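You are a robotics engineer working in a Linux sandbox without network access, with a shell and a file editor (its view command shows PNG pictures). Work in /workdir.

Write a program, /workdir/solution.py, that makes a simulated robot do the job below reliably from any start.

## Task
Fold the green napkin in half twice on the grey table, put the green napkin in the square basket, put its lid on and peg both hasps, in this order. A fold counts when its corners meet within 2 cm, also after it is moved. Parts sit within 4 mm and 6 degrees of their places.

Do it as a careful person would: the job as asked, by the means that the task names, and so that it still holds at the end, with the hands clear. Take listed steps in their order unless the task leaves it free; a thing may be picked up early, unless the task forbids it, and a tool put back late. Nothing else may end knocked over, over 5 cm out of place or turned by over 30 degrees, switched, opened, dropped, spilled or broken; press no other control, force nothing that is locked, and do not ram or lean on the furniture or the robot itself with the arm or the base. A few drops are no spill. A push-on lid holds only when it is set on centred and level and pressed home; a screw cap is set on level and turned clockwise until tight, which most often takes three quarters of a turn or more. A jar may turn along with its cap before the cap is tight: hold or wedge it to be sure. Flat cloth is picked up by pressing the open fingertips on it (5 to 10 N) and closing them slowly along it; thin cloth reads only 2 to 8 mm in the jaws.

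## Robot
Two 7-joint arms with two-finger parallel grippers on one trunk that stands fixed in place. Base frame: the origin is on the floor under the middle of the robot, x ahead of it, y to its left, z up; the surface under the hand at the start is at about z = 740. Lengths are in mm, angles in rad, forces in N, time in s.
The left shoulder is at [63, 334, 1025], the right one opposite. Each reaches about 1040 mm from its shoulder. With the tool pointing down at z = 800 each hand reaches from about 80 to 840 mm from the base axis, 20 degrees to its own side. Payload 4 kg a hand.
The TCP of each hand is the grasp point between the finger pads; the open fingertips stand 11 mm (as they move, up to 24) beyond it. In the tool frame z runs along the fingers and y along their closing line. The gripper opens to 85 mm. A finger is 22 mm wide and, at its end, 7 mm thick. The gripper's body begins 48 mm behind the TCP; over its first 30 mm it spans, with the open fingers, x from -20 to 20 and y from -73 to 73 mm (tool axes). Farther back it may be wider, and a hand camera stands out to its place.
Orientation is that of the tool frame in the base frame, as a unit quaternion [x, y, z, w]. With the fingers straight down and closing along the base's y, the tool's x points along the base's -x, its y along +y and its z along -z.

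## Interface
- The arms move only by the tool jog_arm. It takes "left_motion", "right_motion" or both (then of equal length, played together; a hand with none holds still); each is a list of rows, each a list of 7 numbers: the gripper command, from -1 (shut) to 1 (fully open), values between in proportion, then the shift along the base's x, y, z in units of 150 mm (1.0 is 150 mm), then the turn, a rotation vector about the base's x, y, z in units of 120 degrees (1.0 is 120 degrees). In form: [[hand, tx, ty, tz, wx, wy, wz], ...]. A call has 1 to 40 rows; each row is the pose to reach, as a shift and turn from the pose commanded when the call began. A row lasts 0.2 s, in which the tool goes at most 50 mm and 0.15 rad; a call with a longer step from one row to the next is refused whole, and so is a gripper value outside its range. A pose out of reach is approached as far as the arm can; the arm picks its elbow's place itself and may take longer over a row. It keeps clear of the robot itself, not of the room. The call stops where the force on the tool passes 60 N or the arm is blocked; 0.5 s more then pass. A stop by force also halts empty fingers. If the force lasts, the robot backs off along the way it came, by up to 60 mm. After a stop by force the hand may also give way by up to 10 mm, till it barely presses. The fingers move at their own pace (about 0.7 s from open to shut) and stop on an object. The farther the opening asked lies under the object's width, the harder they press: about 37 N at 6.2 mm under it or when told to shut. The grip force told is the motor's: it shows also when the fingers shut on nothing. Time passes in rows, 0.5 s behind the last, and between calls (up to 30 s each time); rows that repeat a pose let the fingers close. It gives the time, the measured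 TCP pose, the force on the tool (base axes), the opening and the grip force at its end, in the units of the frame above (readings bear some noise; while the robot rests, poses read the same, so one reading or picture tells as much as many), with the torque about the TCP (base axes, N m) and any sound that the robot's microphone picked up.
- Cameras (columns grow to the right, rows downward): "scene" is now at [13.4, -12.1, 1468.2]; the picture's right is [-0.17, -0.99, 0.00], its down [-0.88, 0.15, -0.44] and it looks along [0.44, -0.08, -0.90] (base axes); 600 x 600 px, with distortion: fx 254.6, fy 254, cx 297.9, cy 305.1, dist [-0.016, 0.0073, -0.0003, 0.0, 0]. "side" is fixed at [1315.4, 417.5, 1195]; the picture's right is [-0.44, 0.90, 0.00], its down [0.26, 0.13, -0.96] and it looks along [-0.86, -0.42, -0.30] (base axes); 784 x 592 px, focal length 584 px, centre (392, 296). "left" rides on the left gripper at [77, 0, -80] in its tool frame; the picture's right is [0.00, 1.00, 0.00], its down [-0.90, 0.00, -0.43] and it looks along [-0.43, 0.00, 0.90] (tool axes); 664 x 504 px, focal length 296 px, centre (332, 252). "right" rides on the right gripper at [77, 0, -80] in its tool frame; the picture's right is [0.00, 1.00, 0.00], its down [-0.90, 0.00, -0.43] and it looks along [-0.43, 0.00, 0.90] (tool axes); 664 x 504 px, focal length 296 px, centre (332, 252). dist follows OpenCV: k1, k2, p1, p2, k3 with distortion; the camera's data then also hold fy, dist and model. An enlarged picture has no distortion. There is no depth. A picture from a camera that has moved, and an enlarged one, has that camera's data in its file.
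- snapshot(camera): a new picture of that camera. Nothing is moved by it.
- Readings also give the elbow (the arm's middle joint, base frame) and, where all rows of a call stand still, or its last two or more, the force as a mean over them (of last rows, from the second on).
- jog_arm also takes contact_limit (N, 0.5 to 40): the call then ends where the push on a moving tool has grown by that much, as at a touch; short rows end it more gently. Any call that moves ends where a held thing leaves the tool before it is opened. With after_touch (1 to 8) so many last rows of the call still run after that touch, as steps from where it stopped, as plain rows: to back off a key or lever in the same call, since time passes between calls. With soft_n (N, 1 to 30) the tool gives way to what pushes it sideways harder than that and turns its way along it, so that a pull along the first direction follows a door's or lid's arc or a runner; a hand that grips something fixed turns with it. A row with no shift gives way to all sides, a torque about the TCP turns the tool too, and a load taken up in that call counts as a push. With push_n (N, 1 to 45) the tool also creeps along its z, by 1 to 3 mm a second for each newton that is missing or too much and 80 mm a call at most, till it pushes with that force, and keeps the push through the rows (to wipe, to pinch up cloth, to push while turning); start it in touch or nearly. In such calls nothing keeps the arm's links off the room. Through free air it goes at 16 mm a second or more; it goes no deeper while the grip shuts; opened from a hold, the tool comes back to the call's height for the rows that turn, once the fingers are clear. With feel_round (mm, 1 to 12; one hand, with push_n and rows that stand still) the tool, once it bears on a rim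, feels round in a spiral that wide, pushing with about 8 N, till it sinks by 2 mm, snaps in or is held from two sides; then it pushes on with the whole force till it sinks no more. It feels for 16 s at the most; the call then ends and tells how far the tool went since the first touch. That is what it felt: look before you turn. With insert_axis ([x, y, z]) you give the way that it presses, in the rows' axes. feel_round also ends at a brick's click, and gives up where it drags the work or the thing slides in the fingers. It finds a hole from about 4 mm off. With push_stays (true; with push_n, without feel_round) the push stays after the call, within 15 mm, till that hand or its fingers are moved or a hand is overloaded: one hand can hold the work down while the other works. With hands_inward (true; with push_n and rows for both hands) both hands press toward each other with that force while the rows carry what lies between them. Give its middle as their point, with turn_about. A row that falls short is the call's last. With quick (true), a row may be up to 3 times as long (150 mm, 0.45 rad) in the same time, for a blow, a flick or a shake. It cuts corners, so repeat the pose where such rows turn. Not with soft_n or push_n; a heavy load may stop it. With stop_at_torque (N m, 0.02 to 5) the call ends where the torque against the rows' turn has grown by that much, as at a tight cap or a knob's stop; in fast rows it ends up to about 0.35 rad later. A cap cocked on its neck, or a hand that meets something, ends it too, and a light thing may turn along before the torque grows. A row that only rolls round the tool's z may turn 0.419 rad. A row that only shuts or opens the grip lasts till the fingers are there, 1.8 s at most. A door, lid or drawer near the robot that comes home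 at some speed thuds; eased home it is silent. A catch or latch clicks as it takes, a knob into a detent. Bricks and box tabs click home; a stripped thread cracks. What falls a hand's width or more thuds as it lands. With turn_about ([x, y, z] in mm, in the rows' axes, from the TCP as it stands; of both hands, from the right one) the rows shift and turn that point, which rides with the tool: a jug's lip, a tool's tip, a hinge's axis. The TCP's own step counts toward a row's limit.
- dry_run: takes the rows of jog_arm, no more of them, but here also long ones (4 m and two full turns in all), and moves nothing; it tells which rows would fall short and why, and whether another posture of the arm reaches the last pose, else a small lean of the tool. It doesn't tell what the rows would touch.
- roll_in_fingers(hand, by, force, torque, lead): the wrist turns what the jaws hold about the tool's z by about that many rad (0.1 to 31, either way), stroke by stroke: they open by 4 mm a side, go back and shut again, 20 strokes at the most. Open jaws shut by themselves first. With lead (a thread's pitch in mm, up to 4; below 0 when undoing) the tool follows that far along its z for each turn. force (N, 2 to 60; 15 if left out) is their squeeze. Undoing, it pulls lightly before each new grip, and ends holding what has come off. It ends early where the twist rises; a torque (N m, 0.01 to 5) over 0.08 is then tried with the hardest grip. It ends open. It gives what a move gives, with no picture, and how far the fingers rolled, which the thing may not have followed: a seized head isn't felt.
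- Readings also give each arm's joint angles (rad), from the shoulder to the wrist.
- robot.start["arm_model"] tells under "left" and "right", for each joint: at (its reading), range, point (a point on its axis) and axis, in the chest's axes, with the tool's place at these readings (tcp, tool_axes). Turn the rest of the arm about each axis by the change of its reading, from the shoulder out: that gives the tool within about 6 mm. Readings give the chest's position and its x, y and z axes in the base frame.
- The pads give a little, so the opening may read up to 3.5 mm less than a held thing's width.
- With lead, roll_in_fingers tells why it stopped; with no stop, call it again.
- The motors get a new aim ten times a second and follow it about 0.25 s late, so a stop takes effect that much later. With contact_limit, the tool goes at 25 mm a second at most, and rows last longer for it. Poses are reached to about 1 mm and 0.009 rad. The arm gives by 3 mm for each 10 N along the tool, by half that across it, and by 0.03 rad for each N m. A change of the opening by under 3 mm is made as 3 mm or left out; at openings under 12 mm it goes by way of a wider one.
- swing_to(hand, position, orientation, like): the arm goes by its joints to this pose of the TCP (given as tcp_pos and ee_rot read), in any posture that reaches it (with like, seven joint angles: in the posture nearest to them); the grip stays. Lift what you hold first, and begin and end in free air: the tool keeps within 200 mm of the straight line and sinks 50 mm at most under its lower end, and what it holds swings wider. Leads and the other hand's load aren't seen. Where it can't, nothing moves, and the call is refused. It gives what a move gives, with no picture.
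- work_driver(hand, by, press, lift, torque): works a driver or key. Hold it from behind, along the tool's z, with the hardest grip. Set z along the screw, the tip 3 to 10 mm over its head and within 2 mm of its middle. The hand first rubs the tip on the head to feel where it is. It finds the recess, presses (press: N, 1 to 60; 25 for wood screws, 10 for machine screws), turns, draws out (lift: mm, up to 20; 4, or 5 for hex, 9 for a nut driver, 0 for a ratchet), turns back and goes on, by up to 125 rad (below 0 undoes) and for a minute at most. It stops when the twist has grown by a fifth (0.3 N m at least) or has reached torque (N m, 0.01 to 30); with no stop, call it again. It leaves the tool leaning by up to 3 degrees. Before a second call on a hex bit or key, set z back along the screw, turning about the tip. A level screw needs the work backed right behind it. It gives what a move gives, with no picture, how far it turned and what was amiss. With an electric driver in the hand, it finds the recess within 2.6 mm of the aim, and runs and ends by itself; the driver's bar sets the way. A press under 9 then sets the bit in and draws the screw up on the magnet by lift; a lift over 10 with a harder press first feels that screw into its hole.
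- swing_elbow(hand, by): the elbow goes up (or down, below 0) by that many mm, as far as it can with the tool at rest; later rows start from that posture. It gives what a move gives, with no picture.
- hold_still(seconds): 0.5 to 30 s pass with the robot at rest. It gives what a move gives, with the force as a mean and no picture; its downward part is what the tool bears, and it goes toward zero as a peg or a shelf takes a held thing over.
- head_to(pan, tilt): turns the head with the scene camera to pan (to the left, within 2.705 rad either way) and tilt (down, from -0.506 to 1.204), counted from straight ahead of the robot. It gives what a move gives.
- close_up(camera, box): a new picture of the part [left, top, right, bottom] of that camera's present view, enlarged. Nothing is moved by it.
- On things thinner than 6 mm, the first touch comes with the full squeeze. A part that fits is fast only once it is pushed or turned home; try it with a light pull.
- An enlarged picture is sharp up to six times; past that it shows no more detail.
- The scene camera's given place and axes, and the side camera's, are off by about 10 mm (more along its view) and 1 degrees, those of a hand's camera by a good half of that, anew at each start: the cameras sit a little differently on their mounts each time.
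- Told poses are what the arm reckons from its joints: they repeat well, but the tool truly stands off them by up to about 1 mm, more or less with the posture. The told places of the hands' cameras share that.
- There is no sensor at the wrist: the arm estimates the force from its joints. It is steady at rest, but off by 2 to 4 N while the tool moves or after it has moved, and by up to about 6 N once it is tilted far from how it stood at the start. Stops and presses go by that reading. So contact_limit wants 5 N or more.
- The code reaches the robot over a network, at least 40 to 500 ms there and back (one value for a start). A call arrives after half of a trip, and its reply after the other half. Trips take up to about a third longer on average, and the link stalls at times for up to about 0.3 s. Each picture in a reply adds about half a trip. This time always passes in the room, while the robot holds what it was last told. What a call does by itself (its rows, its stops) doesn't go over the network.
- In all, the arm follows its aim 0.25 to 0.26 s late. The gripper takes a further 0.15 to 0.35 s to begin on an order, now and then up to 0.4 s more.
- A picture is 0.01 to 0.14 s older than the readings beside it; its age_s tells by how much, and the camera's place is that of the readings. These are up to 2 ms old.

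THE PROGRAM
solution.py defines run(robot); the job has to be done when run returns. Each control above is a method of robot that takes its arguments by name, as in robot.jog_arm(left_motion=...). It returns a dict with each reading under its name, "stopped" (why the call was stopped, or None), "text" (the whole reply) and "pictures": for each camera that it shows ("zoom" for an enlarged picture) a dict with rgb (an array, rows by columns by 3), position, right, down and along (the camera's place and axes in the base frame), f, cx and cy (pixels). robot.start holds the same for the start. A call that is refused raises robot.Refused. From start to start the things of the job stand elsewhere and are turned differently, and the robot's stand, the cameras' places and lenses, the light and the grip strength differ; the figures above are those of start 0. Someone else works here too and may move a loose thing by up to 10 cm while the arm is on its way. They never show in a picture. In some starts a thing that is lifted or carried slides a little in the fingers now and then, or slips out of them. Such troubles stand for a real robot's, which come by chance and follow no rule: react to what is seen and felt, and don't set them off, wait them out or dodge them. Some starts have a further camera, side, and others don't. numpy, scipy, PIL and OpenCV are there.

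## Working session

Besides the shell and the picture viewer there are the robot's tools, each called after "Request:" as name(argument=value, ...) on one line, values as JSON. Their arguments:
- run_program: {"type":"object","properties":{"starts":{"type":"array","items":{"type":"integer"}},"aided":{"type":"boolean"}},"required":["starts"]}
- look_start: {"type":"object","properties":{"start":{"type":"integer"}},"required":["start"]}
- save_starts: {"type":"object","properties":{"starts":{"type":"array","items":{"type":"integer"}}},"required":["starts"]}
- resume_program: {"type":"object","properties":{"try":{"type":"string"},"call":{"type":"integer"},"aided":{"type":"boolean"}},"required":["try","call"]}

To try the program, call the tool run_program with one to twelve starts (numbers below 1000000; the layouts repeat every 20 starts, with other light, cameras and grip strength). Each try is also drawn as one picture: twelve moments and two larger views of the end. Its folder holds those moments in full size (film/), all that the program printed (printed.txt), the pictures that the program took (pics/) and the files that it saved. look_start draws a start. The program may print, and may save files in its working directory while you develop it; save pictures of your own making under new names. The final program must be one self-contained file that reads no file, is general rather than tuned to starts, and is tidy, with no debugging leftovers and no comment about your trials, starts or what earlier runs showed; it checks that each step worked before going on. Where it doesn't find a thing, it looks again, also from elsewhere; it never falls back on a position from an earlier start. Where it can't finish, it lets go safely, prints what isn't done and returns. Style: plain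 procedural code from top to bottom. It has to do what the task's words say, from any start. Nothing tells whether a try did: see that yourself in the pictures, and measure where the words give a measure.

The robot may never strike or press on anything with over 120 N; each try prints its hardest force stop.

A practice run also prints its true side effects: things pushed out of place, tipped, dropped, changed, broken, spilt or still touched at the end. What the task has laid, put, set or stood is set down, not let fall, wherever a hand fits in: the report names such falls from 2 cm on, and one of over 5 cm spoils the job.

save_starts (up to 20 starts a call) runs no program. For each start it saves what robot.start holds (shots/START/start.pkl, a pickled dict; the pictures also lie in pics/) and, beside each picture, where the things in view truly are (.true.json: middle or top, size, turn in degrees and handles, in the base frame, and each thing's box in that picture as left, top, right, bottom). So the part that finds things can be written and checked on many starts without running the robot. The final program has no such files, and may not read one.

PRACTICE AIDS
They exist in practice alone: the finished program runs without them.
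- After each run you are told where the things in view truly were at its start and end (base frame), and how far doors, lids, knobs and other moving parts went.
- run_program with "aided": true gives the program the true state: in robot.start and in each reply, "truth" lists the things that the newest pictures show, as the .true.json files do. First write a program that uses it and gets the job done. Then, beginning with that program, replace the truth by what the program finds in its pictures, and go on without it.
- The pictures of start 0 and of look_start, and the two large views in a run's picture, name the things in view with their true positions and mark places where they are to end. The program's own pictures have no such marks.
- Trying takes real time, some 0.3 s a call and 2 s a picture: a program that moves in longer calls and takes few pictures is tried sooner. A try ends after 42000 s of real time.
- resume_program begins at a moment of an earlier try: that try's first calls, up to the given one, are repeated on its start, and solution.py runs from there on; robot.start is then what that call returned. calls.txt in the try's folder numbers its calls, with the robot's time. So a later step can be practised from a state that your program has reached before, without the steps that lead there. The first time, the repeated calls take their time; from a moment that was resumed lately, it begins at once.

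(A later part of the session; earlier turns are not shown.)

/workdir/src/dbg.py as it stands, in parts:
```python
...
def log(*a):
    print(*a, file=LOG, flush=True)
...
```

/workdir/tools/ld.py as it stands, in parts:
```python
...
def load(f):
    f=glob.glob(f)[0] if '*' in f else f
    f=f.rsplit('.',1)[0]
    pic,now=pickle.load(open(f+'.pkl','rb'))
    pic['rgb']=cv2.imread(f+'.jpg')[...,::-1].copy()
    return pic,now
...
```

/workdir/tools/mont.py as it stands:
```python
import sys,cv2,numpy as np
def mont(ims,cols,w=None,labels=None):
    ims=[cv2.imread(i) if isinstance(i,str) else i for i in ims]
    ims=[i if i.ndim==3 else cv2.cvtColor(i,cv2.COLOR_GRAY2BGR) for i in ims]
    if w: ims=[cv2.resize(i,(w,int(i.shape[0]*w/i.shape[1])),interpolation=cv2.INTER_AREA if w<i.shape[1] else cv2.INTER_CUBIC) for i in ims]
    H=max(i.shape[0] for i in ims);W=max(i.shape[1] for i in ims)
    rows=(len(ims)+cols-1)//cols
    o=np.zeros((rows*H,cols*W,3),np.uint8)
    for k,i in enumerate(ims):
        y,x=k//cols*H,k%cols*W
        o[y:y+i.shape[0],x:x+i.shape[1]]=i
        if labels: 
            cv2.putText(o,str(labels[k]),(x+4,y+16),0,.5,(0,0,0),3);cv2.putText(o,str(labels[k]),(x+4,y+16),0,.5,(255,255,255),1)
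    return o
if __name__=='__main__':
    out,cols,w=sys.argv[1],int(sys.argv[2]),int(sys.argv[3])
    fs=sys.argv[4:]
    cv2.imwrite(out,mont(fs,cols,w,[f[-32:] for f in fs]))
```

```bash
cd /workdir && python tools/sum.py 028 | cut -c1-220 | head -150
```

```text
   .28 .80 .95 E[2,2,1,5] 1shut 2.1/37 2.1/37 F1 01:[3,1] 23:[0,-1] t=121
   0Ashut 2.1/37 3.7/36 !SHORT left [6.13 0.01] [509. 143. 819.] [0.328, 0.688, -0.072, 1.696,  !SHORT right [8.07 0.01] [509.  15. 819.] [0.651, 0.826, 0.023, 1.391,  1Bshut 2.8/37 3.7/36 2Cshut 7.6/36 9.7/37 !SHORT rig
   .25 .89 .88 .96 E[1,17,3,1] 1shut 2.1/29 2.1/29 F1 01:[2,1] 23:[-10,5] t=179
   0Bshut 2.7/28 3.3/4 1Cshut 2.7/29 12.3/21 2Dshut 8.1/9 12.3/24 3Eshut 8.4/10 6.3/24 !SHORT left [7.81 0.01] [503. 191. 819.] [0.398, 0.653, 0.171, 1.782, - !SHORT right [1.083e+01 1.000e-02] [521.  65. 819.] [0.759, 0
   .28 .68 .95 E[-1,2,0,11] 1shut 1.9/36 1.9/36 F1 01:[1,0] 23:[2,3] t=130
   0Cshut 2.2/35 8.5/26 !SHORT left [6.64 0.01] [495. 190. 819.] [0.271, 0.639, -0.035, 1.801,  !SHORT right [6.96 0.01] [497.  63. 819.] [0.749, 0.864, 0.056, 1.302,  1Dshut 4.8/6 4.8/3 2Eshut 6.3/10 6.7/6 !SHORT left [
   .32 .86 .93 E[3,1,0,3] 1shut 2.0/28 2.0/28 F1 01:[18,-4] 23:[-13,-46] t=119
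   0Dshut 2.0/28 2.0/28 1Eshut 9.2/26 6.8/10 !SHORT left [6.66 0.  ] [494. 220. 819.] [0.138, 0.634, -0.127, 1.826,  !SHORT right [1.003e+01 1.000e-02] [510.  94. 819.] [0.775, 0.937, 0.08 2Fshut 12.8/25 3.2/6 !SHORT rig
   .32 .65 .89 .97 E[2,1,0,5] 1shut 2.0/43 2.0/43 F1 01:[0,7] 23:[2,-1] t=150
   0Eshut 3.2/28 7.9/5 !SHORT left [7.13 0.01] [497. 152. 819.] [0.478, 0.665, 0.178, 1.756, - !SHORT right [1.082e+01 1.000e-02] [497.  25. 819.] [0.691, 0.819, 0.04 1Fshut 4.3/7 5.2/5 !SHORT right [7.71 0.01] [505.  36
   .31 .75 .92 .95 E[0,3,-1,0] 1shut 2.0/38 2.0/38 F1 01:[-21,7] 23:[19,38] t=163
   0Fshut 3.6/14 3.6/6 !SHORT right [6.11 0.01] [498.  20. 819.] [0.681, 0.808, 0.042, 1.421,  1Ashut 6.4/28 2.4/38 !SHORT right [6.12 0.01] [496.  15. 819.] [0.695, 0.803, 0.077, 1.435,  2Bshut 1.6/38 11.6/36 3Cshut 2.8
   .30 .75 .85 .92 .96 E[7,2,3,0] 1shut 2.2/26 2.2/26 F1 03:[12,-1] 12:[7,-2] t=191
   0Ashut 7.6/3 2.2/25 !SHORT right [6.72 0.01] [511.  44. 819.] [0.761, 0.86, 0.159, 1.314, - 1Fshut 5.8/4 4.7/5 !SHORT right [6.47 0.02] [516.  44. 819.] [0.763, 0.874, 0.176, 1.283,  2Eshut 8.3/8 13.0/25 !SHORT left [
   .27 .77 .77 .94 E[22,5,-1,4] 1shut 2.0/35 2.0/35 F1 03:[29,-14] 12:[2,-3] t=152
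   0Bshut 3.2/34 2.0/35 1Ashut 2.0/31 4.9/4 2Fshut 3.5/9 3.5/10 3Eshut 13.3/35 7.5/10 !SHORT left [6.25 0.01] [497. 139. 819.] [0.38, 0.668, -0.021, 1.735, - !SHORT right [7.04 0.01] [519.  13. 819.] [0.653, 0.838, 0.049
   .25 .62 .76 .96 E[5,27,2,3] 1shut 1.9/36 1.9/36 F1 01:[-1,0] 23:[-32,-10] t=179
   0Cshut 7.8/8 6.7/7 !SHORT right [9.79 0.01] [562. 147. 819.] [0.763, 1.136, 0.059, 0.7, -0 1Bshut 3.0/17 3.3/35 2Ashut 3.0/35 11.5/31 !SHORT right [6.78 0.01] [576. 137. 819.] [0.754, 1.141, 0.098, 0.677,  3Fshut 3.7/
   .29 .70 .93 E[3,14,0,1] 1shut 2.1/28 2.1/28 F1 01:[-5,-9] 23:[22,-5] t=137
   0Dshut 5.2/4 2.1/28 1Cshut 2.9/27 12.0/26 !SHORT left [7.39 0.01] [523. 182. 819.] [0.326, 0.686, 0.052, 1.7, -0. !SHORT right [8.29 0.01] [517.  55. 819.] [0.728, 0.887, 0.082, 1.255,  2Bshut 12.0/28 2.9/27 3Ashut 13
   .25 .65 .87 .94 E[1,-1,3,-2] 1shut 2.0/36 2.0/36 F1 01:[3,0] 23:[1,6] t=156
   0Eshut 6.8/4 11.2/36 !SHORT left [7.89 0.  ] [499. 254. 819.] [0.098, 0.628, -0.073, 1.836,  !SHORT right [1.108e+01 1.000e-02] [499. 127. 819.] [0.812, 0.967, 0.04 1Dshut 4.8/8 3.3/36 2Cshut 12.1/28 7.3/7 3Bshut 2.4/
   .29 .76 .95 E[2,1,0,18] 1shut 2.0/25 2.0/25 F1 01:[-8,11] 23:[19,-15] t=136
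   0Fshut 3.2/11 4.8/6 1Eshut 3.2/25 10.8/25 !SHORT left [7.93 0.01] [487.  31. 819.] [0.705, 0.744, 0.176, 1.58, -0 !SHORT right [8.36 0.01] [500. -95. 819.] [0.389, 0.714, -0.126, 1.655, 2Dshut 1.6/24 8.0/25 3Cshut 4.8
```

View /workdir/start0/pics/000_scene.png

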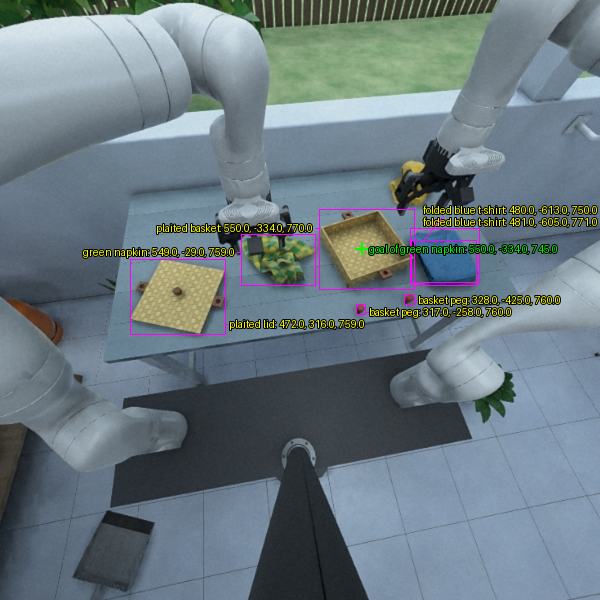

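```bash
cd /workdir && for s in 0 1 3 4 6 8 9 10 12 13 16 19; do echo "== $s $(grep layout runs/025_start$s/log.txt)"; python - <<EOF
import re,json,numpy as np
L=open('runs/025_start$s/log.txt').read().split('\n')
for i,l in enumerate(L):
    m=re.match(r'## (FOLD1|FOLD2|END|2hang) t=(\d+) (\[\[.*?\]\])',l)
    if m:
        c=np.array(json.loads(m[3]),float); d=np.linalg.norm(c[:,None]-c,axis=2)
        if m[1]=='FOLD1':
            pr=min([((0,1),(2,3)),((0,3),(1,2))],key=lambda p:d[p[0]]+d[p[1]]); print('  F1',[(a,b,(c[a]-c[b])[:2].astype(int).tolist()) for a,b in pr],end='')
        else: print('  ',m[1],'%.0f'%d.max(),(c-np.median(c,0)).round().astype(int)[:,:3 if 'hang' in m[1] else 2].tolist(),end='')
    if l.startswith('2shut'): print('  2shut',re.findall(r'w([\d.]+) g(\d+)',l),end='')
print()
EOF
done; grep -h "^end" runs/006_start*/log.txt | cut -c1-40
```

```text
== 0 layout 0 {'pre1': 0.03, 'W': 52, 'slow': False}
  F1 [(0, 1, [3, -1]), (2, 3, [-3, -3])]  2shut [('2.1', '37'), ('2.1', '37')]   2hang 134 [[5, 16, -17], [-6, -16, 9], [31, -26, 16], [-5, 102, -9]]   FOLD2 150 [[5, 16], [-8, -16], [-5, -34], [37, 110]]   END 227 [[5, 20], [5, -20], [-32, -62], [-5, 162]]
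== 1 layout 1 {'pre1': 0.03, 'W': 85, 'slow': False}

== 3 layout 3 {'pre1': 0.03, 'W': 52, 'slow': True}
  F1 [(0, 1, [1, 2]), (2, 3, [2, 2])]  2shut [('1.9', '36'), ('1.9', '35')]   2hang 47 [[-14, -1, 0], [-21, 1, 0], [17, -2, 7], [14, 31, -9]]   FOLD2 36 [[-2, -4], [-8, -4], [2, 4], [10, 25]]   END 72 [[3, -5], [-3, 2], [-4, -2], [17, 65]]
== 4 layout 4 {'pre1': 0.03, 'W': 68, 'slow': True}
  F1 [(0, 1, [3, -2]), (2, 3, [7, -9])]  2shut [('10.1', '28'), ('3.2', '28')]   2hang 38 [[0, -6, -1], [-18, 0, 1], [0, 0, 10], [16, 16, -2]]   FOLD2 30 [[2, -6], [-2, -3], [-2, 3], [8, 20]]   END 34 [[1, -8], [-1, -4], [-1, 4], [16, 21]]
== 6 layout 6 {'pre1': 0.2, 'W': 52, 'slow': False}
  F1 [(0, 3, [12, 2]), (1, 2, [5, 1])]  2shut [('2.0', '43'), ('6.8', '5')]   2hang 241 [[-14, 70, -14], [-94, 130, -14], [14, -83, 14], [36, -70, 16]]   FOLD2 222 [[48, 108], [-90, 92], [-2, -108], [2, -92]]   END 242 [[-38, 117], [-36, 91], [36, -113], [38, -91]]
== 8 layout 8 {'pre1': 0.2, 'W': 85, 'slow': False}
  F1 [(0, 1, [2, -3]), (2, 3, [-2, 2])]  2shut [('4.4', '4'), ('3.2', '8')]   2hang 37 [[16, -10, 2], [9, 2, -16], [-9, 0, -2], [-19, 0, 2]]   FOLD2 27 [[3, -10], [21, 4], [-3, 0], [-6, 0]]   END 46 [[4, 7], [22, 20], [-4, -8], [-14, -7]]
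== 9 layout 9 {'pre1': 0.2, 'W': 52, 'slow': True}
  F1 [(0, 3, [25, 40]), (1, 2, [28, 1])]  2shut [('5.0', '4'), ('2.2', '13')]   2hang 176 [[32, 116, -6], [-36, 47, -6], [-14, -47, 6], [14, -52, 42]]   FOLD2 209 [[41, 123], [-7, 54], [7, -54], [-24, -76]]   END 216 [[40, 152], [-22, 58], [-16, -58], [16, -58]]
== 10 layout 10 {'pre1': 0.2, 'W': 68, 'slow': True}

== 12 layout 12 {'pre1': 0.03, 'W': 52, 'slow': False}
  F1 [(0, 1, [-2, -1]), (2, 3, [-7, 1])]  2shut [('2.2', '36'), ('3.7', '36')]   2hang 19 [[11, -2, 3], [5, 2, -4], [-7, 0, -3], [-5, 0, 5]]   FOLD2 33 [[0, -3], [5, 1], [0, -1], [-26, 12]]   END 40 [[-21, -12], [8, 2], [6, -2], [-6, 25]]
== 13 layout 13 {'pre1': 0.03, 'W': 85, 'slow': False}
  F1 [(0, 3, [7, 1]), (1, 2, [2, 2])]  2shut [('3.1', '8'), ('3.1', '8')]   2hang 83 [[14, 46, -20], [-14, -22, -1], [-24, -26, 1], [15, 22, 17]]   FOLD2 76 [[30, 43], [1, -19], [-5, -24], [-1, 19]]   END 66 [[14, 28], [2, -28], [-2, -34], [-22, 28]]
== 16 layout 16 {'pre1': 0.03, 'W': 52, 'slow': True}
  F1 [(0, 1, [11, -2]), (2, 3, [-17, 20])]  2shut [('1.5', '36'), ('2.9', '36')]   2hang 36 [[-2, -4, 3], [2, 8, -3], [-2, 4, -7], [10, -12, 23]]   FOLD2 48 [[-2, -7], [2, 7], [4, 15], [-34, -16]]   END 55 [[-6, -19], [14, 23], [6, 16], [-24, -16]]
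== 19 layout 19 {'pre1': 0.03, 'W': 68, 'slow': True}
  F1 [(0, 1, [-6, 5]), (2, 3, [7, -4])]  2shut [('2.4', '25'), ('11.6', '25')]   2hang 116 [[-21, 24, -14], [-12, -56, 38], [12, -24, 14], [20, 42, -14]]   FOLD2 129 [[-13, 26], [-16, -60], [13, -26], [44, 54]]   END 136 [[-4, 29], [-20, -55], [4, -29], [58, 56]]
end t=142.7 wall=494 l [450.2, 500.2, 10
end t=114.2 wall=381 l [450.7, 499.5, 10
end t=144.4 wall=491 l [448.9, 500.5, 10
end t=141.6 wall=488 l [449.9, 499.9, 10
end t=134.9 wall=528 l [450.6, 498.8, 10
end t=129.5 wall=443 l [450.6, 499.5, 10
end t=153.0 wall=580 l [450.0, 499.8, 99
end t=135.7 wall=442 l [449.9, 498.9, 99
end t=120.0 wall=421 l [450.6, 498.9, 99
end t=137.1 wall=504 l [449.6, 499.5, 99
end t=161.0 wall=498 l [450.2, 500.0, 10
end t=125.7 wall=399 l [450.5, 498.8, 99
```

```bash
cd /workdir && python tools/sum.py 029 | cut -c1-330; cat src/exp14.py; head -c 1500 runs/029_start16/calls.txt; ls runs/029_start16
```

```text
== 0 k: 0, f1: (40, True), f2: X, T: (28, 0.12)
   .28 .86 .93 E[2,18,4,0] 1shut 2.1/37 2.1/37 F1 01:[1,0] 23:[-6,11] t=121
   2shut 2.3/37 2.8/37 !SHORT right [6.26 0.01] [506.  13. 864.] [0.634, 0.756, -0.014, 1.361, 2hang 25 [12,0,1 4,3,-3 -4,-3,-1 -12,0,3] FOLD2 22 [-2,-5 6,-1 2,2 -16,1] t=140
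   Tshut 3.2/37 8.7/34
== 1 k: 1, f1: (40, False), f2: Y, T: (28, 0.12)
   .25 .82 .93 E[0,2,0,1]
== 3 k: 3, f1: (44, True), f2: X, T: (38, 0.12)
   .28 .73 .87 .96 E[3,1,2,0] 1shut 1.9/36 5.5/7 F1 03:[28,36] 12:[-272,132] t=148
   2shut 4.1/7 1.9/36 !SHORT left [6.85 0.01] [560.  94. 864.] [0.496, 0.728, 0.115, 1.421, - !SHORT right [8.11 0.01] [671. -64. 864.] [0.391, 1.042, -0.003, 0.757, 2hang 258 [23,-22,18 -23,44,-18 19,-142,154 -19,22,-42] FOLD2 294 [-2,-47 2,47 -148,-149 68,51] t=172
== 4 k: 4, f1: (40, True), f2: Y, T: (38, 0.12)
   .32 .29 !SHORT right [6.36 0.01] [403. -34. 769.] [0.333, 0.789, -0.557, 1.84,  .34 .71 .95 E[15,3,2,4] 1shut 1.6/27 1.6/28 F1 03:[44,15] 12:[24,11] t=162
   !SHORT right [6.97 0.01] [504.  72. 772.] [0.335, 0.925, -0.405, 1.567, 2shut 2.3/27 2.0/9 2hang 180 [46,82,-14 -63,62,-26 -30,-78,14 30,-62,64] FOLD2 180 [86,56 -10,92 -8,-88 8,-56] t=193
== 6 k: 6, f1: (40, False), f2: X, T: (30, 0.35)
   .32 .57 .88 .95 E[5,2,4,4] 1shut 2.0/43 2.0/43 F1 01:[-5,16] 23:[7,0] t=152
   2shut 2.3/39 2.0/30 !SHORT right [7.59 0.01] [498.  21. 864.] [0.677, 0.75, 0.031, 1.374, - 2hang 131 [-35,38,-17 -14,-36,17 31,-70,17 14,36,-17] FOLD2 132 [4,34 -24,-34 -4,-86 46,35] t=172
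   Tshut 2.0/32 2.0/43 Thang 167 [-16,54,-22 -13,-52,26 20,-102,22 13,52,-41] END 238 [-58,84 -3,-84 45,-130 3,97] t=198
== 8 k: 8, f1: (44, True), f2: Y, T: (30, 0.35)
   .31 .83 .84 .95 E[1,-1,3,2] 1shut 1.6/38 2.0/35 F1 03:[22,27] 12:[24,3] t=164
   2shut 2.0/32 2.4/5 2hang 196 [22,96,-20 -60,68,-20 -22,-68,20 38,-84,53] FOLD2 192 [92,75 -22,76 -10,-75 10,-98] t=200
== 9 k: 9, f1: (40, True), f2: X, T: (28, 0.12)
   .30 .67 .89 .92 E[3,3,3,17] 1shut 2.2/20 1.4/22 F1 01:[-6,-1] 23:[34,-10] t=166
   2shut 2.5/21 2.2/21 2hang 179 [-92,75,-24 7,-60,6 18,-63,6 -7,60,-6] FOLD2 182 [-18,85 -1,-81 1,-89 65,81] t=188
== 10 k: 10, f1: (40, False), f2: Y, T: (28, 0.12)
   .27 .40 .49 .93 E[2,18,4,15] 1shut 2.0/32 2.0/34 F1 01:[16,7] 23:[-11,3] t=161
   2shut 2.0/33 2.0/35 2hang 242 [28,-62,18 10,62,-18 -50,114,-18 -10,-106,76] FOLD2 256 [-10,-67 10,67 12,103 -122,-114] t=194
== 12 k: 12, f1: (44, True), f2: X, T: (38, 0.12)
   .25 .63 .64 .77 .84 .93 E[22,0,2,0] !SHORT right [7.17 0.01] [562. -29. 880.] [0.26, 0.878, -0.581, 1.203, 
== 13 k: 13, f1: (40, True), f2: Y, T: (38, 0.12)
   .29 .72 .93 E[4,15,2,2] 1shut 2.1/28 2.1/25 F1 01:[-5,-1] 23:[-21,-19] t=138
   !SHORT right [6.1  0.01] [509.  48. 772.] [0.202, 0.955, -0.548, 1.583, !SHORT left [6.29 0.01] [510. 175. 772.] [-0.279, 0.871, -0.56, 1.826,  2shut 13.3/24 2.3/5 2hang 148 [68,11,-20 44,47,-50 -68,-20,20 -44,-11,46] FOLD2 122 [40,13 51,38 -40,-29 -59,-13] t=176
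   Tshut 2.9/28 7.3/6 Thang 107 [16,14,-23 12,32,-35 -12,-22,23 -12,-14,59] END 81 [32,22 6,43 -6,-23 -36,-22] t=202
== 16 k: 16, f1: (40, False), f2: X, T: (30, 0.35)
   .25 .65 .89 .89 .92 .92 E[21,1,-1,-2] 1shut 2.0/36 2.0/36 F1 03:[3,2] 12:[5,0] t=216
   2shut 2.4/36 2.4/36 !SHORT left [6.3  0.01] [500. 250. 864.] [0.094, 0.546, -0.091, 1.791,  !SHORT right [6.21 0.01] [495. 123. 864.] [0.913, 0.904, 0.272, 1.066,  2hang 39 [12,-2,-10 -12,-1,-4 -24,1,4 12,4,12] FOLD2 29 [6,0 2,11 -24,-2 -2,0] t=237
   Tshut 4.8/36 3.5/36 Thang 31 [1,0,-8 -1,0,-4 -22,-9,10 1,0,4] END 20 [4,0 -2,6 -12,-6 2,0] t=260
== 19 k: 19, f1: (44, True), f2: Y, T: (30, 0.35)
   .29 .77 .92 .94 E[7,1,5,5] 1shut 5.6/3 2.0/25 F1 03:[19,4] 12:[9,1] t=172
   !SHORT left [6.82 0.01] [508.  23. 772.] [0.131, 0.878, -0.419, 1.707,  2shut 1.6/7 2.0/24 2hang 132 [61,-44,31 -31,10,-47 -24,0,-31 24,0,55] FOLD2 102 [-8,-58 14,42 8,4 -40,-4] t=211
   Tshut 7.6/18 5.6/5 Thang 99 [12,-43,14 -22,43,-22 -12,18,-14 14,-18,28] !SHORT left [8.35 0.01] [ 504. -371.  780.] [1.199, 1.3, 0.679, 0.583,  !SHORT left [8.61 0.  ] [ 494. -358.  880.] [1.154, 1.166, 0.618, 0.583 END 69 [2,-27 -8,41 -2,22 18,-22] t=238
def gather(robot, hold, W, push, step=7, to=14):
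    shorter = 57.15 - np.sqrt(57.15 ** 2 - (W / 2 - 5) ** 2)
    carry(robot, [pair(hold, 800, width=W), pair(hold, TABLE_Z + 4 - shorter, width=W)])
    widths = np.r_[[W] * 4, np.linspace(W, to, int((W - to) / step) + 1)]
    stroke(robot, hold, [(0 * UP, w) for w in widths], push_n=push); rep('gathered')
def squeeze(robot, hold, push, mode):
    if mode == 'direct':
        stroke(robot, hold, [(0 * UP, w) for w in (7, 0, 0, 0)], push_n=push)
    elif mode == 'reopen':
        stroke(robot, hold, [(8 * UP, 17)])
        stroke(robot, hold, [(0 * UP, 0)])
    else:
        stroke(robot, hold, [(1 * UP, 14), (1 * UP, 0), (1 * UP, 0)])
    rep('PINCH')
def strip_hold(insets):
    c = C()[:, :2]; c = c[np.argsort(c[:, 0])]
    a, b = c[:2].mean(0), c[2:].mean(0)
    across = unit(heading(b - a) + np.pi / 2)
    return hold_between((a + b) / 2 + (176 - insets[0]) * across, (a + b) / 2 + insets[1] * across)
VARIANTS = dict(A=(52, 9, 'direct', 7), B=(52, 9, 'reopen', 7), C=(85, 9, 'direct', 7), D=(52, 5, 'direct', 3.5), E=(68, 13, 'direct', 7), F=(85, 9, 'eased', 7))
def run(robot):
    if to_fold1(robot, 170, False) is None: return
    v = STARTS.index(V['k'])
    for n in range(6):
        if now['t'] > 270: break
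        name = 'ABCDEF'[(v + n * (1 if v < 6 else 5)) % 6]
        W, push, mode, step = VARIANTS[name]
        log('TRIAL', n, name); tag = '%d%s' % (n, name)
        see(robot, tag + 'before')
        hold = strip_hold((24, 26))
        gather(robot, hold, W, push, step); see(robot, tag + 'gath')
        squeeze(robot, hold, push, mode); see(robot, tag + 'shut')
        carry(robot, [pair(hold, 760), pair(hold, 795)]); see(robot, tag + 'half')
        carry(robot, [pair(hold, 747)], speed=120)
        stroke(robot, hold, [(0 * UP, w) for w in (0, 0, 0, 14, 24, 34, 44, 54, 64, 74, 85, 85)], push_n=7)
        stroke(robot, hold, [(40 * UP, 85), (80 * UP, 85)])
STARTS = [0, 1, 3, 4, 6, 8, 9, 10, 12, 13, 16, 19]
1 9.1 s swing_to
2 17.7 s swing_to
3 17.8 s snapshot
4 19.8 s jog_arm
5 19.8 s snapshot
6 22.4 s jog_arm
7 24.4 s jog_arm
8 25.9 s jog_arm
9 27.7 s jog_arm
10 27.8 s snapshot
11 27.9 s snapshot
12 30.9 s jog_arm
13 31.0 s snapshot
14 31.1 s snapshot
15 33.4 s jog_arm
16 39.1 s jog_arm
17 40.3 s jog_arm
18 41.5 s jog_arm
19 42.6 s jog_arm
20 46.5 s jog_arm
21 48.9 s jog_arm
22 52.9 s jog_arm
23 55.6 s jog_arm
24 56.9 s jog_arm
25 59.2 s jog_arm
26 59.2 s snapshot
27 59.4 s snapshot
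28 63.6 s jog_arm
29 67.5 s jog_arm
30 68.8 s jog_arm
31 70.3 s jog_arm
32 71.4 s jog_arm
33 75.2 s jog_arm
34 76.8 s jog_arm
35 80.8 s jog_arm
36 83.6 s jog_arm
37 85.3 s jog_arm
38 90.6 s jog_arm
39 91.8 s jog_arm
40 91.8 s snapshot
41 92.0 s snapshot
42 96.2 s jog_arm
43 99.8 s jog_arm
44 101.8 s jog_arm
45 103.2 s jog_arm
46 104.2 s jog_arm
47 108.1 s jog_arm
48 109.6 s jog_arm
49 113.7 s jog_arm
50 116.4 s jog_arm
51 117.4 s jog_arm
52 122.0 s jog_arm
53 123.2 s jog_arm
54 123.3 s snapshot
55 123.4 s snapshot
56 127.6 s jog_arm
57 131.2 s jog_arm
58 133.2 s jog_arm
59 134.8 s jog_arm
60 135.8 s jog_arm
61 139.8 s jog_arm
62 141.2 s jog_arm
63 145.3 s jog_arm
64 148.1 s jog_arm
65 149.0 s jog_arm
66 153.6 s jog_arm
67 154.8 s jog_arm
68 154.8 s snapshot
69 155.0 s snapshot
70 159.2 s jog_arm
71 163.5 s jog_arm
72 165.6 s jog_arm
73 167.2 s jog_arm
74 168.1 s jog_arm
75 172.6 s jog_arm
76 173.9 s jog_arm
77 178.2 s jog_arm
78 181.0 s jog_arm
79 182.1 s jog_arm
80 186.7 s jog_arm
81 187.8 s jog_arcalls.txt
film
film.png
log.txt
p01_left_.jpg
p01_left_.pkl
p02_left_knob.jpg
p02_left_knob.pkl
p03_left_.jpg
p03_left_.pkl
p04_right_.jpg
p04_right_.pkl
p05_left_top.jpg
p05_left_top.pkl
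p06_right_top.jpg
p06_right_top.pkl
p07_left_top.jpg
p07_left_top.pkl
p08_right_top.jpg
p08_right_top.pkl
p09_left_top.jpg
p09_left_top.pkl
p10_right_top.jpg
p10_right_top.pkl
p11_left_top.jpg
p11_left_top.pkl
p12_right_top.jpg
p12_right_top.pkl
p13_left_top.jpg
p13_left_top.pkl
p14_right_top.jpg
p14_right_top.pkl
p15_left_top.jpg
p15_left_top.pkl
p16_right_top.jpg
p16_right_top.pkl
p17_right_1shut.jpg
p17_right_1shut.pkl
p18_right_1half.jpg
p18_right_1half.pkl
p19_right_1hang.jpg
p19_right_1hang.pkl
p20_right_1laid.jpg
p20_right_1laid.pkl
p21_left_fold1.jpg
p21_left_fold1.pkl
p22_right_fold1.jpg
p22_right_fold1.pkl
p23_right_FOLD1.jpg
p23_right_FOLD1.pkl
p24_right_2shut.jpg
p24_right_2shut.pkl
p25_right_2half.jpg
p25_right_2half.pkl
p26_right_2hang.jpg
p26_right_2hang.pkl
p27_right_2laid.jpg
p27_right_2laid.pkl
p28_left_fold2.jpg
p28_left_fold2.pkl
p29_right_fold2.jpg
p29_right_fold2.pkl
p30_right_FOLD2.jpg
p30_right_FOLD2.pkl
p31_right_Tshut.jpg
p31_right_Tshut.pkl
p32_right_Thang.jpg
p32_right_Thang.pkl
p33_right_Tlaid.jpg
p33_right_Tlaid.pkl
p34_right_END.jpg
p34_right_END.pkl
pics
printed.txt
solution.py
```

```bash
cd /workdir && python - <<'EOF'
import sys; sys.path.insert(0,'tools')
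from mont import *
import glob
fs=[f for t in ('1laid','FOLD1','2shut','2half','2hang','FOLD2','Tshut','Thang','Tlaid','END') for f in glob.glob('runs/029_start16/p*_%s.jpg'%t)]
fs+=glob.glob('runs/029_start0/p*_FOLD2.jpg')+glob.glob('runs/029_start0/p*_Tshut.jpg')
ims=[cv2.imread(f)[20:400,100:564] for f in fs]
cv2.imwrite('v/a.png',mont(ims,4,400,[f[-22:] for f in fs]))
EOF
ls runs/029_start16/film
```

```text
00_0s.png
01_24s.png
02_39s.png
03_59s.png
04_81s.png
05_102s.png
06_116s.png
07_140s.png
08_168s.png
09_199s.png
10_225s.png
11_260s.png
```

View /workdir/v/a.png

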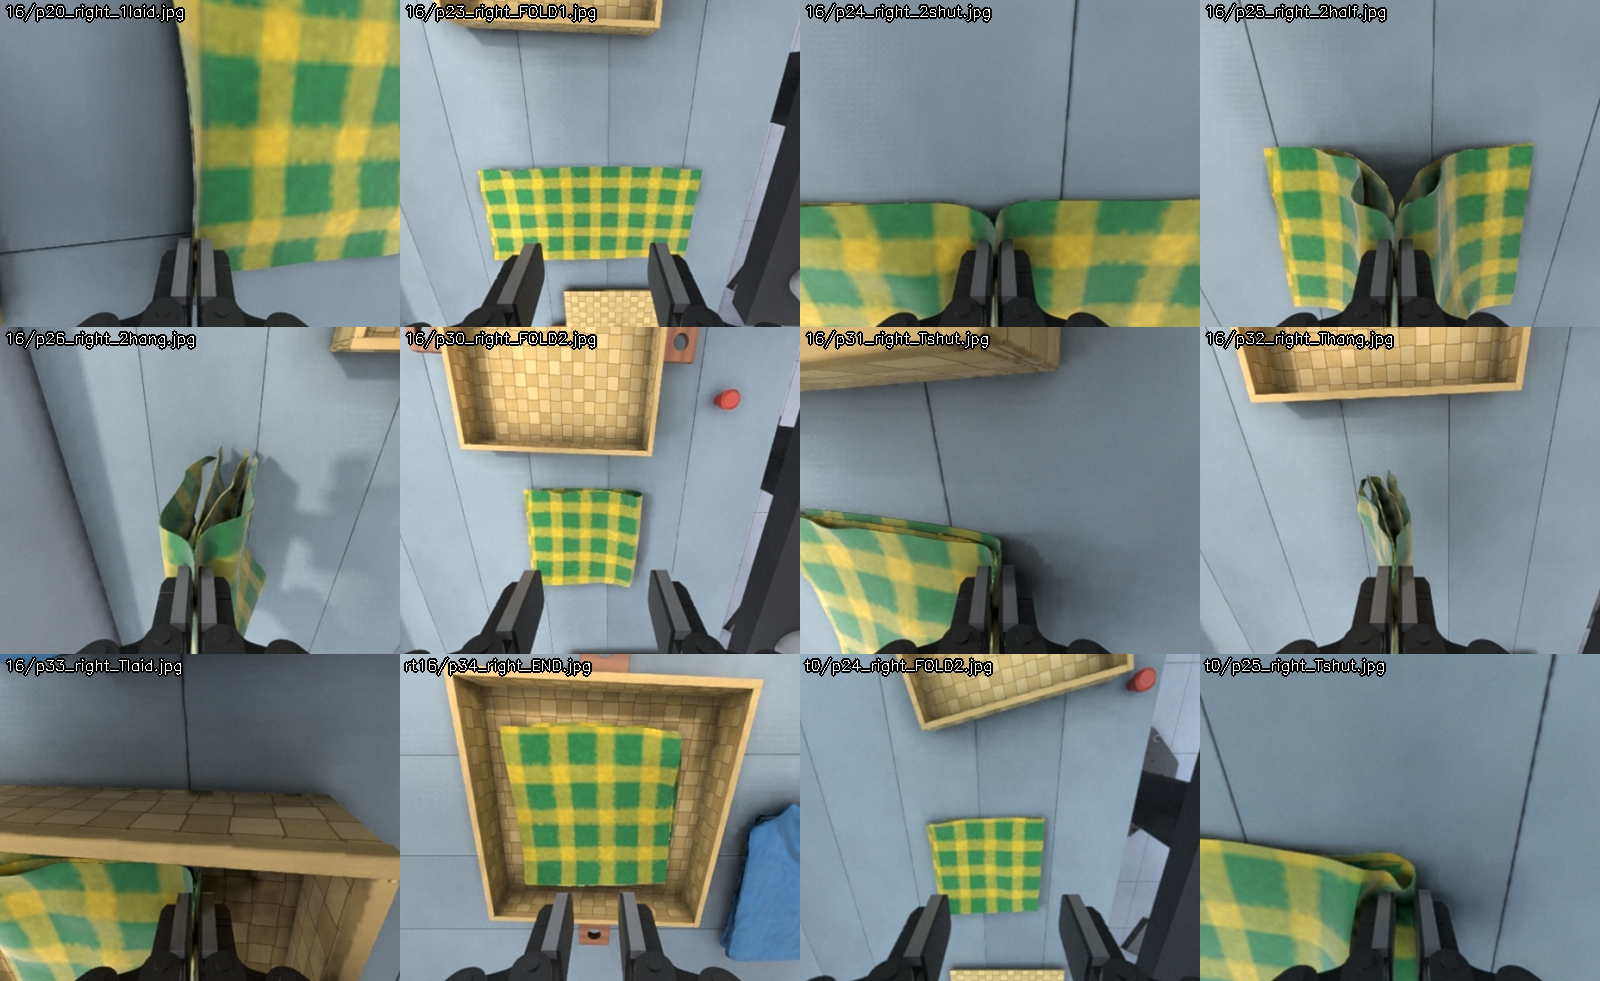

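```bash
cd /workdir && cat tools/t_fake.py tools/fake.py tools/sv.py tools/ld.py; which gcc cc g++ clang tcc; cat runs/029_start16/printed.txt | head -20; python - <<'EOF'
import pickle,glob
m,n=pickle.load(open(glob.glob('/workdir/runs/029_start16/p*FOLD2.pkl')[0],'rb'))
for t in n['truth']: print(t)
EOF
```

```text
import sys,os,json; sys.path.insert(0,'/workdir/tools'); os.chdir('/tmp')
from fake import *
exec(open('/workdir/solution.py').read())
snap=lambda *a,**k:None
see=lambda *a,**k:None
def rimof(c,y,a,b):
    q=square(c,y,a,b); return np.concatenate([np.linspace(q[i-1],q[i],200) for i in range(4)])
for k in STARTS:
    T=json.load(open(f'/workdir/shots/{k}/pics/000_scene.true.json'))['things']
    r=Fake(k,T); note(r.start)
    basket=pose_of('plaited basket'); near = tr(name='grey table')['top'][0] - 345
    lane = max([p[:, 1].max() for p in outlines([basket])]) + 215
    def home(y): move(r, **{h: [(at(P(480,y) + (0, SIDE[h] * 130), 1050), tool(SIDE[h] * np.pi / 2), 50)] for h in HANDS})
    def to_fold1(robot,*a):
        for h in HANDS: stand(r,h,P(480, SIDE[h] * 260, 1090), tool(0, (-0.2, 0)))
        home(lane); x = max(near + 60, 340) + 160
        V.update(lane=lane,things=[],basket=basket)
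        fold(r, middle_hold(corners_of(rimof(P(500,lane),0.05,358,358)), (19, 19), ['right']), P(x, lane + 125), 0, 280, '1',*V['f1']); home(lane+40)
        return rimof(P(x,lane+60),0,358,179)
    def survey(robot,y,*a):
        home(y); return rimof(P(505,y),0,179,179)
    run(r)
    print(k,round(r.st['t']),len(r.bad),r.bad[::max(1,len(r.bad)//3)])
"""A kinematic stand-in for the robot: checks rows, reach and plain errors."""
import numpy as np, pickle
from scipy.spatial.transform import Rotation as R
class Refused(Exception): pass
class Fake:
    Refused=Refused
    def __init__(s,k,truth=None):
        s.start=pickle.load(open(f'/workdir/shots/{k}/start.pkl','rb')); s.st={k:v for k,v in s.start.items()}; s.st['stopped']=None
        if truth: s.st['truth']=s.start['truth']=truth
        s.bad=[]
    def out(s): return dict(s.st)
    def jog_arm(s,**kw):
        n=[len(kw[k]) for k in kw if k.endswith('_motion')]; assert len(set(n))==1 and 1<=n[0]<=40,n
        for h,sg in (('left',1),('right',-1)):
            m=kw.get(h+'_motion')
            if not m: continue
            p0=np.array(s.st[h+'_tcp_pos'],float); r0=R.from_quat(s.st[h+'_ee_rot']); p,r=p0,r0
            for row in m:
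                q=p0+150*np.array(row[1:4]); t=R.from_rotvec(np.radians(120)*np.array(row[4:]))*r0
                assert np.linalg.norm(q-p)<=50 and (t*r.inv()).magnitude()<=0.15,(h,np.linalg.norm(q-p),(t*r.inv()).magnitude())
                p,r=q,t; S=np.array([60,335*sg,1025]); d=np.linalg.norm(p-309.5*r.apply([0,0,1])-S)
                x=r.apply([1,0,0]); dy=(np.arctan2(x[1],x[0])-np.arctan2(*(p-S)[1::-1])+np.pi)%(2*np.pi)-np.pi
                if not 250<d<732 or (abs(dy)>2.8 and s.st['t']>3): s.bad.append((h,round(s.st['t'],1),p.round().tolist(),round(d),round(dy,2)))
            s.st[h+'_tcp_pos']=p.round(1).tolist(); s.st[h+'_ee_rot']=r.as_quat().tolist(); s.st[h+'_gripper_width']=max(2.3,(m[-1][0]+1)*42.5)
        s.st['t']+=0.2*n[0]+0.7
        return s.out()
    def swing_to(s,hand,position,orientation,like=None):
        s.st[hand+'_tcp_pos']=position; s.st[hand+'_ee_rot']=orientation; s.st['t']+=3; return s.out()
    def hold_still(s,seconds): s.st['t']+=seconds; return s.out()
    def snapshot(s,camera): return s.out()
"""stitched survey views: sv.py out run tagregex cols width starts..."""
import sys,glob,re,os
sys.path.insert(0,'/workdir/tools')
from ld import *
exec(open('/workdir/src/lib1.py').read())
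def errors(d):
    E={}
    for h,v in re.findall(r'CAL (\w+) \[([^\]]*)\]',open(d+'/log.txt').read()): E[h]=np.array(v.replace(',',' ').split(),float)
    return E
def stitched(fl,fr,E,half=250,x=470):
    (pl,nl),(pr,nr)=load(fl),load(fr)
    c=np.array([x,(nl['left_tcp_pos'][1]+nl['right_tcp_pos'][1])/2])
    a,b=top_view(corrected(pl,E['left']),c,half),top_view(corrected(pr,E['right']),c,half)
    v=np.concatenate([b[:,:half],a[:,half:]],1)[::-1,::-1,::-1].copy()
    t=tr(nl) or tr(nr)
    if t:
        for i,p in enumerate(t['own_corners']):
            q=(int(half-(p[1]-c[1])),int(half-(p[0]-c[0])))
            cv2.circle(v,q,4,(0,0,255),-1); cv2.putText(v,str(i),(q[0]+5,q[1]),0,.7,(255,0,255),2)
    return v
if __name__=='__main__':
    out,run,tag,cols,w=sys.argv[1:6]; cols=int(cols); ims=[];labs=[]
    for s in sys.argv[6:]:
        d=f'/workdir/runs/{run}_start{s}'; E=errors(d)
        fs=sorted(glob.glob(d+'/p*.jpg'),key=lambda f:int(re.search(r'/p(\d+)_',f)[1]))
        row=[(f,fs[i+1]) for i,f in enumerate(fs[:-1]) if re.search(r'_left_(%s)\.jpg'%tag,f)]
        for f,g in row: ims.append(stitched(f,g,E)); labs.append(s+' '+os.path.basename(f)[:-4].replace('_left',''))
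        if os.environ.get('ROWS'):
            while len(ims)%cols: ims.append(ims[0]*0); labs.append('')
    cv2.imwrite(out,mont(ims,cols,int(w),labs))
import pickle,cv2,numpy as np,glob,sys
sys.path.insert(0,'/workdir/tools')
from mont import mont
def load(f):
    f=glob.glob(f)[0] if '*' in f else f
    f=f.rsplit('.',1)[0]
    pic,now=pickle.load(open(f+'.pkl','rb'))
    pic['rgb']=cv2.imread(f+'.jpg')[...,::-1].copy()
    return pic,now
def tr(now,name='green napkin'):
    for t in now.get('truth',[]):
        if t['name']==name: return t
{'name': 'green napkin', 'centre': [507.0, 67.0, 744.0], 'corners': [[603.0, 155.0, 756.0], [430.0, 160.0, 757.0], [415.0, -15.0, 754.0], [599.0, -18.0, 741.0]], 'top_z': 767.0, 'own_corners': [[599.0, -18.0, 741.0], [596.0, -7.0, 741.0], [570.0, -20.0, 741.0], [591.0, -18.0, 742.0]], 'lies_open': 0.26}
{'name': 'grey table', 'top': [585.0, 10.0, 740.0], 'size': [1340.0, 690.0], 'yaw': -90.0}
{'name': 'square basket', 'top': [528.0, -202.0, 745.0], 'size': [224.0, 224.0], 'yaw': -92.0}
{'name': 'plaited basket', 'centre': [528.0, -202.0, 770.0], 'size': [236.0, 304.0, 60.0], 'yaw': -92.0, 'tilt': 0, 'foot_top_z': [740.0, 800.0]}
{'name': 'plaited lid', 'centre': [435.0, 469.0, 759.0], 'size': [236.0, 304.0, 38.0], 'yaw': 90.0, 'tilt': 0, 'foot_top_z': [740.0, 778.0]}
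{'name': 'basket peg', 'centre': [319.0, -142.0, 760.0], 'size': [23.0, 23.0, 40.0], 'yaw': -115.0, 'tilt': 0, 'foot_top_z': [740.0, 780.0]}
{'name': 'basket peg', 'centre': [279.0, -260.0, 760.0], 'size': [23.0, 23.0, 40.0], 'yaw': -89.0, 'tilt': 0, 'foot_top_z': [740.0, 780.0]}which: no gcc in (/usr/local/sbin:/usr/local/bin:/usr/sbin:/usr/bin:/sbin:/bin)
which: no cc in (/usr/local/sbin:/usr/local/bin:/usr/sbin:/usr/bin:/sbin:/bin)
which: no g++ in (/usr/local/sbin:/usr/local/bin:/usr/sbin:/usr/bin:/sbin:/bin)
which: no clang in (/usr/local/sbin:/usr/local/bin:/usr/sbin:/usr/bin:/sbin:/bin)
which: no tcc in (/usr/local/sbin:/usr/local/bin:/usr/sbin:/usr/bin:/sbin:/bin)
```

```bash
cd /workdir && python - <<'EOF'
import pickle,glob
for f in sorted(glob.glob('/workdir/runs/02[589]_start*/p*FOLD[12].pkl')+glob.glob('/workdir/runs/025_start*/p*right_fold[12].pkl')):
    m,n=pickle.load(open(f,'rb'))
    t=[t for t in n['truth'] if t['name']=='green napkin']
    if t and t[0]['top_z']<775: print(f[14:],t[0]['top_z'],t[0]['centre'][2],[int(c[2]) for c in t[0]['corners']],[int(c[2]) for c in t[0]['own_corners']],t[0]['lies_open'])
EOF
grep -h "##" runs/029_start16/log.txt
```

```text
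025_start0/p26_right_fold1.pkl 747.0 741.0 [744, 741, 742, 743] [741, 743, 744, 744] 0.52
025_start12/p32_right_fold1.pkl 756.0 742.0 [741, 748, 755, 741] [743, 741, 741, 741] 0.51
025_start12/p38_right_fold2.pkl 758.0 743.0 [742, 758, 755, 756] [746, 742, 742, 741] 0.27
025_start13/p28_right_fold1.pkl 748.0 741.0 [741, 744, 741, 742] [741, 741, 742, 741] 0.53
025_start16/p32_right_fold1.pkl 758.0 742.0 [745, 747, 743, 741] [745, 741, 741, 741] 0.51
025_start16/p38_right_fold2.pkl 772.0 745.0 [756, 765, 741, 746] [746, 741, 741, 745] 0.26
025_start19/p26_right_fold1.pkl 752.0 742.0 [741, 750, 752, 741] [741, 743, 741, 741] 0.52
025_start19/p32_right_fold2.pkl 770.0 746.0 [741, 751, 748, 744] [741, 741, 741, 741] 0.3
025_start3/p24_right_fold1.pkl 750.0 741.0 [741, 741, 742, 742] [741, 742, 741, 741] 0.51
025_start3/p30_right_fold2.pkl 760.0 744.0 [741, 744, 754, 757] [741, 741, 742, 751] 0.28
025_start4/p26_right_fold1.pkl 754.0 742.0 [754, 747, 741, 743] [741, 743, 754, 750] 0.5
025_start4/p32_right_fold2.pkl 761.0 743.0 [741, 743, 755, 741] [741, 741, 742, 754] 0.26
025_start6/p30_right_fold1.pkl 752.0 741.0 [741, 752, 741, 741] [741, 741, 741, 742] 0.53
025_start8/p24_right_fold1.pkl 751.0 741.0 [748, 742, 750, 746] [748, 741, 741, 746] 0.49
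025_start8/p30_right_fold2.pkl 765.0 743.0 [741, 749, 744, 757] [745, 741, 741, 741] 0.28
025_start9/p32_right_fold1.pkl 756.0 742.0 [741, 749, 743, 741] [741, 741, 743, 741] 0.53
025_start9/p38_right_fold2.pkl 771.0 748.0 [741, 741, 757, 753] [741, 741, 741, 741] 0.34
028_start0/p17_right_FOLD1.pkl 749.0 741.0 [742, 742, 742, 742] [741, 742, 743, 742] 0.51
028_start1/p19_right_FOLD1.pkl 757.0 742.0 [744, 745, 756, 741] [744, 741, 741, 741] 0.51
028_start10/p19_right_FOLD1.pkl 757.0 741.0 [741, 749, 741, 741] [741, 741, 744, 741] 0.51
028_start12/p19_right_FOLD1.pkl 761.0 742.0 [741, 747, 756, 741] [742, 741, 741, 742] 0.51
028_start13/p17_right_FOLD1.pkl 760.0 743.0 [749, 755, 749, 759] [749, 741, 757, 744] 0.49
028_start16/p19_right_FOLD1.pkl 753.0 742.0 [741, 748, 746, 742] [741, 741, 741, 742] 0.52
028_start19/p17_right_FOLD1.pkl 759.0 742.0 [745, 749, 759, 742] [741, 742, 745, 752] 0.52
028_start3/p17_right_FOLD1.pkl 748.0 741.0 [746, 742, 741, 741] [741, 741, 746, 746] 0.52
028_start4/p17_right_FOLD1.pkl 757.0 742.0 [756, 746, 741, 741] [741, 741, 741, 747] 0.53
028_start6/p19_right_FOLD1.pkl 755.0 742.0 [746, 744, 754, 744] [741, 744, 746, 744] 0.53
028_start8/p19_right_FOLD1.pkl 757.0 742.0 [745, 753, 741, 741] [741, 741, 741, 741] 0.53
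028_start9/p21_right_FOLD1.pkl 750.0 741.0 [741, 746, 741, 741] [741, 741, 741, 742] 0.53
029_start0/p17_right_FOLD1.pkl 758.0 742.0 [741, 745, 741, 741] [742, 741, 741, 741] 0.5
029_start0/p24_right_FOLD2.pkl 761.0 744.0 [751, 741, 757, 751] [759, 751, 749, 751] 0.27
029_start10/p19_right_FOLD1.pkl 754.0 742.0 [747, 741, 749, 741] [747, 752, 741, 741] 0.5
029_start13/p17_right_FOLD1.pkl 754.0 742.0 [741, 747, 750, 741] [751, 741, 741, 742] 0.51
029_start13/p24_right_FOLD2.pkl 771.0 747.0 [745, 741, 751, 755] [745, 741, 750, 752] 0.3
029_start16/p23_right_FOLD1.pkl 752.0 742.0 [741, 752, 741, 743] [741, 741, 743, 741] 0.52
029_start16/p30_right_FOLD2.pkl 767.0 744.0 [756, 757, 754, 741] [741, 741, 741, 742] 0.26
029_start19/p19_right_FOLD1.pkl 757.0 741.0 [741, 743, 741, 741] [741, 741, 741, 742] 0.53
029_start4/p21_right_FOLD1.pkl 761.0 742.0 [741, 761, 741, 749] [741, 741, 749, 741] 0.54
029_start6/p19_right_FOLD1.pkl 756.0 742.0 [743, 744, 756, 742] [741, 742, 743, 742] 0.53
029_start8/p19_right_FOLD1.pkl 759.0 742.0 [750, 753, 741, 742] [741, 741, 742, 750] 0.52
029_start9/p19_right_FOLD1.pkl 763.0 742.0 [757, 754, 747, 741] [741, 742, 757, 747] 0.49
## 1shut t=201 2.0/36 2.0/36 [[265, 295, 743], [297, -53, 750], [611, -31, 742], [564, 301, 741]] 765.0
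## 1half t=203 2.0/35 2.0/36 [[329, 298, 742], [360, -44, 751], [554, -35, 743], [508, 296, 741]] 854.0
## 1hang t=207 2.0/36 2.0/36 [[676, 1, 769], [328, -19, 767], [321, -37, 770], [658, -6, 779]] 944.0
## 1laid t=210 2.0/36 2.0/36 [[675, 103, 741], [323, 102, 741], [318, 102, 743], [672, 101, 741]] 768.0
## FOLD1 t=216 49.9/0 49.9/0 [[675, 103, 741], [323, 102, 741], [318, 102, 743], [672, 101, 741]] 752.0
## 2shut t=225 2.4/36 2.4/36 [[656, 97, 741], [340, 104, 741], [338, 105, 743], [651, 96, 741]] 760.0
## 2half t=226 2.0/36 2.4/36 [[596, 91, 741], [390, 95, 741], [390, 97, 743], [589, 91, 741]] 852.0
## 2hang t=229 2.0/36 2.4/36 [[738, -15, 764], [715, -14, 769], [702, -12, 778], [739, -9, 785]] 946.0
## 2laid t=232 2.0/36 2.4/36 [[600, -19, 741], [596, -8, 741], [570, -21, 741], [592, -19, 742]] 769.0
## FOLD2 t=237 49.9/0 50.4/0 [[599, -18, 741], [596, -7, 741], [570, -20, 741], [591, -18, 742]] 767.0
## Tshut t=244 4.8/36 3.5/36 [[603, -18, 741], [600, -9, 741], [574, -22, 741], [595, -18, 742]] 768.0
## Thang t=247 2.4/36 2.9/36 [[559, -13, 789], [557, -13, 794], [536, -22, 808], [559, -13, 801]] 975.0
## Tlaid t=253 2.4/35 2.9/35 [[606, -281, 749], [600, -276, 746], [590, -287, 746], [605, -281, 759]] 785.0
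## END t=260 22.4/0 22.0/0 [[606, -281, 749], [600, -275, 746], [590, -287, 746], [605, -280, 758]] 769.0
```

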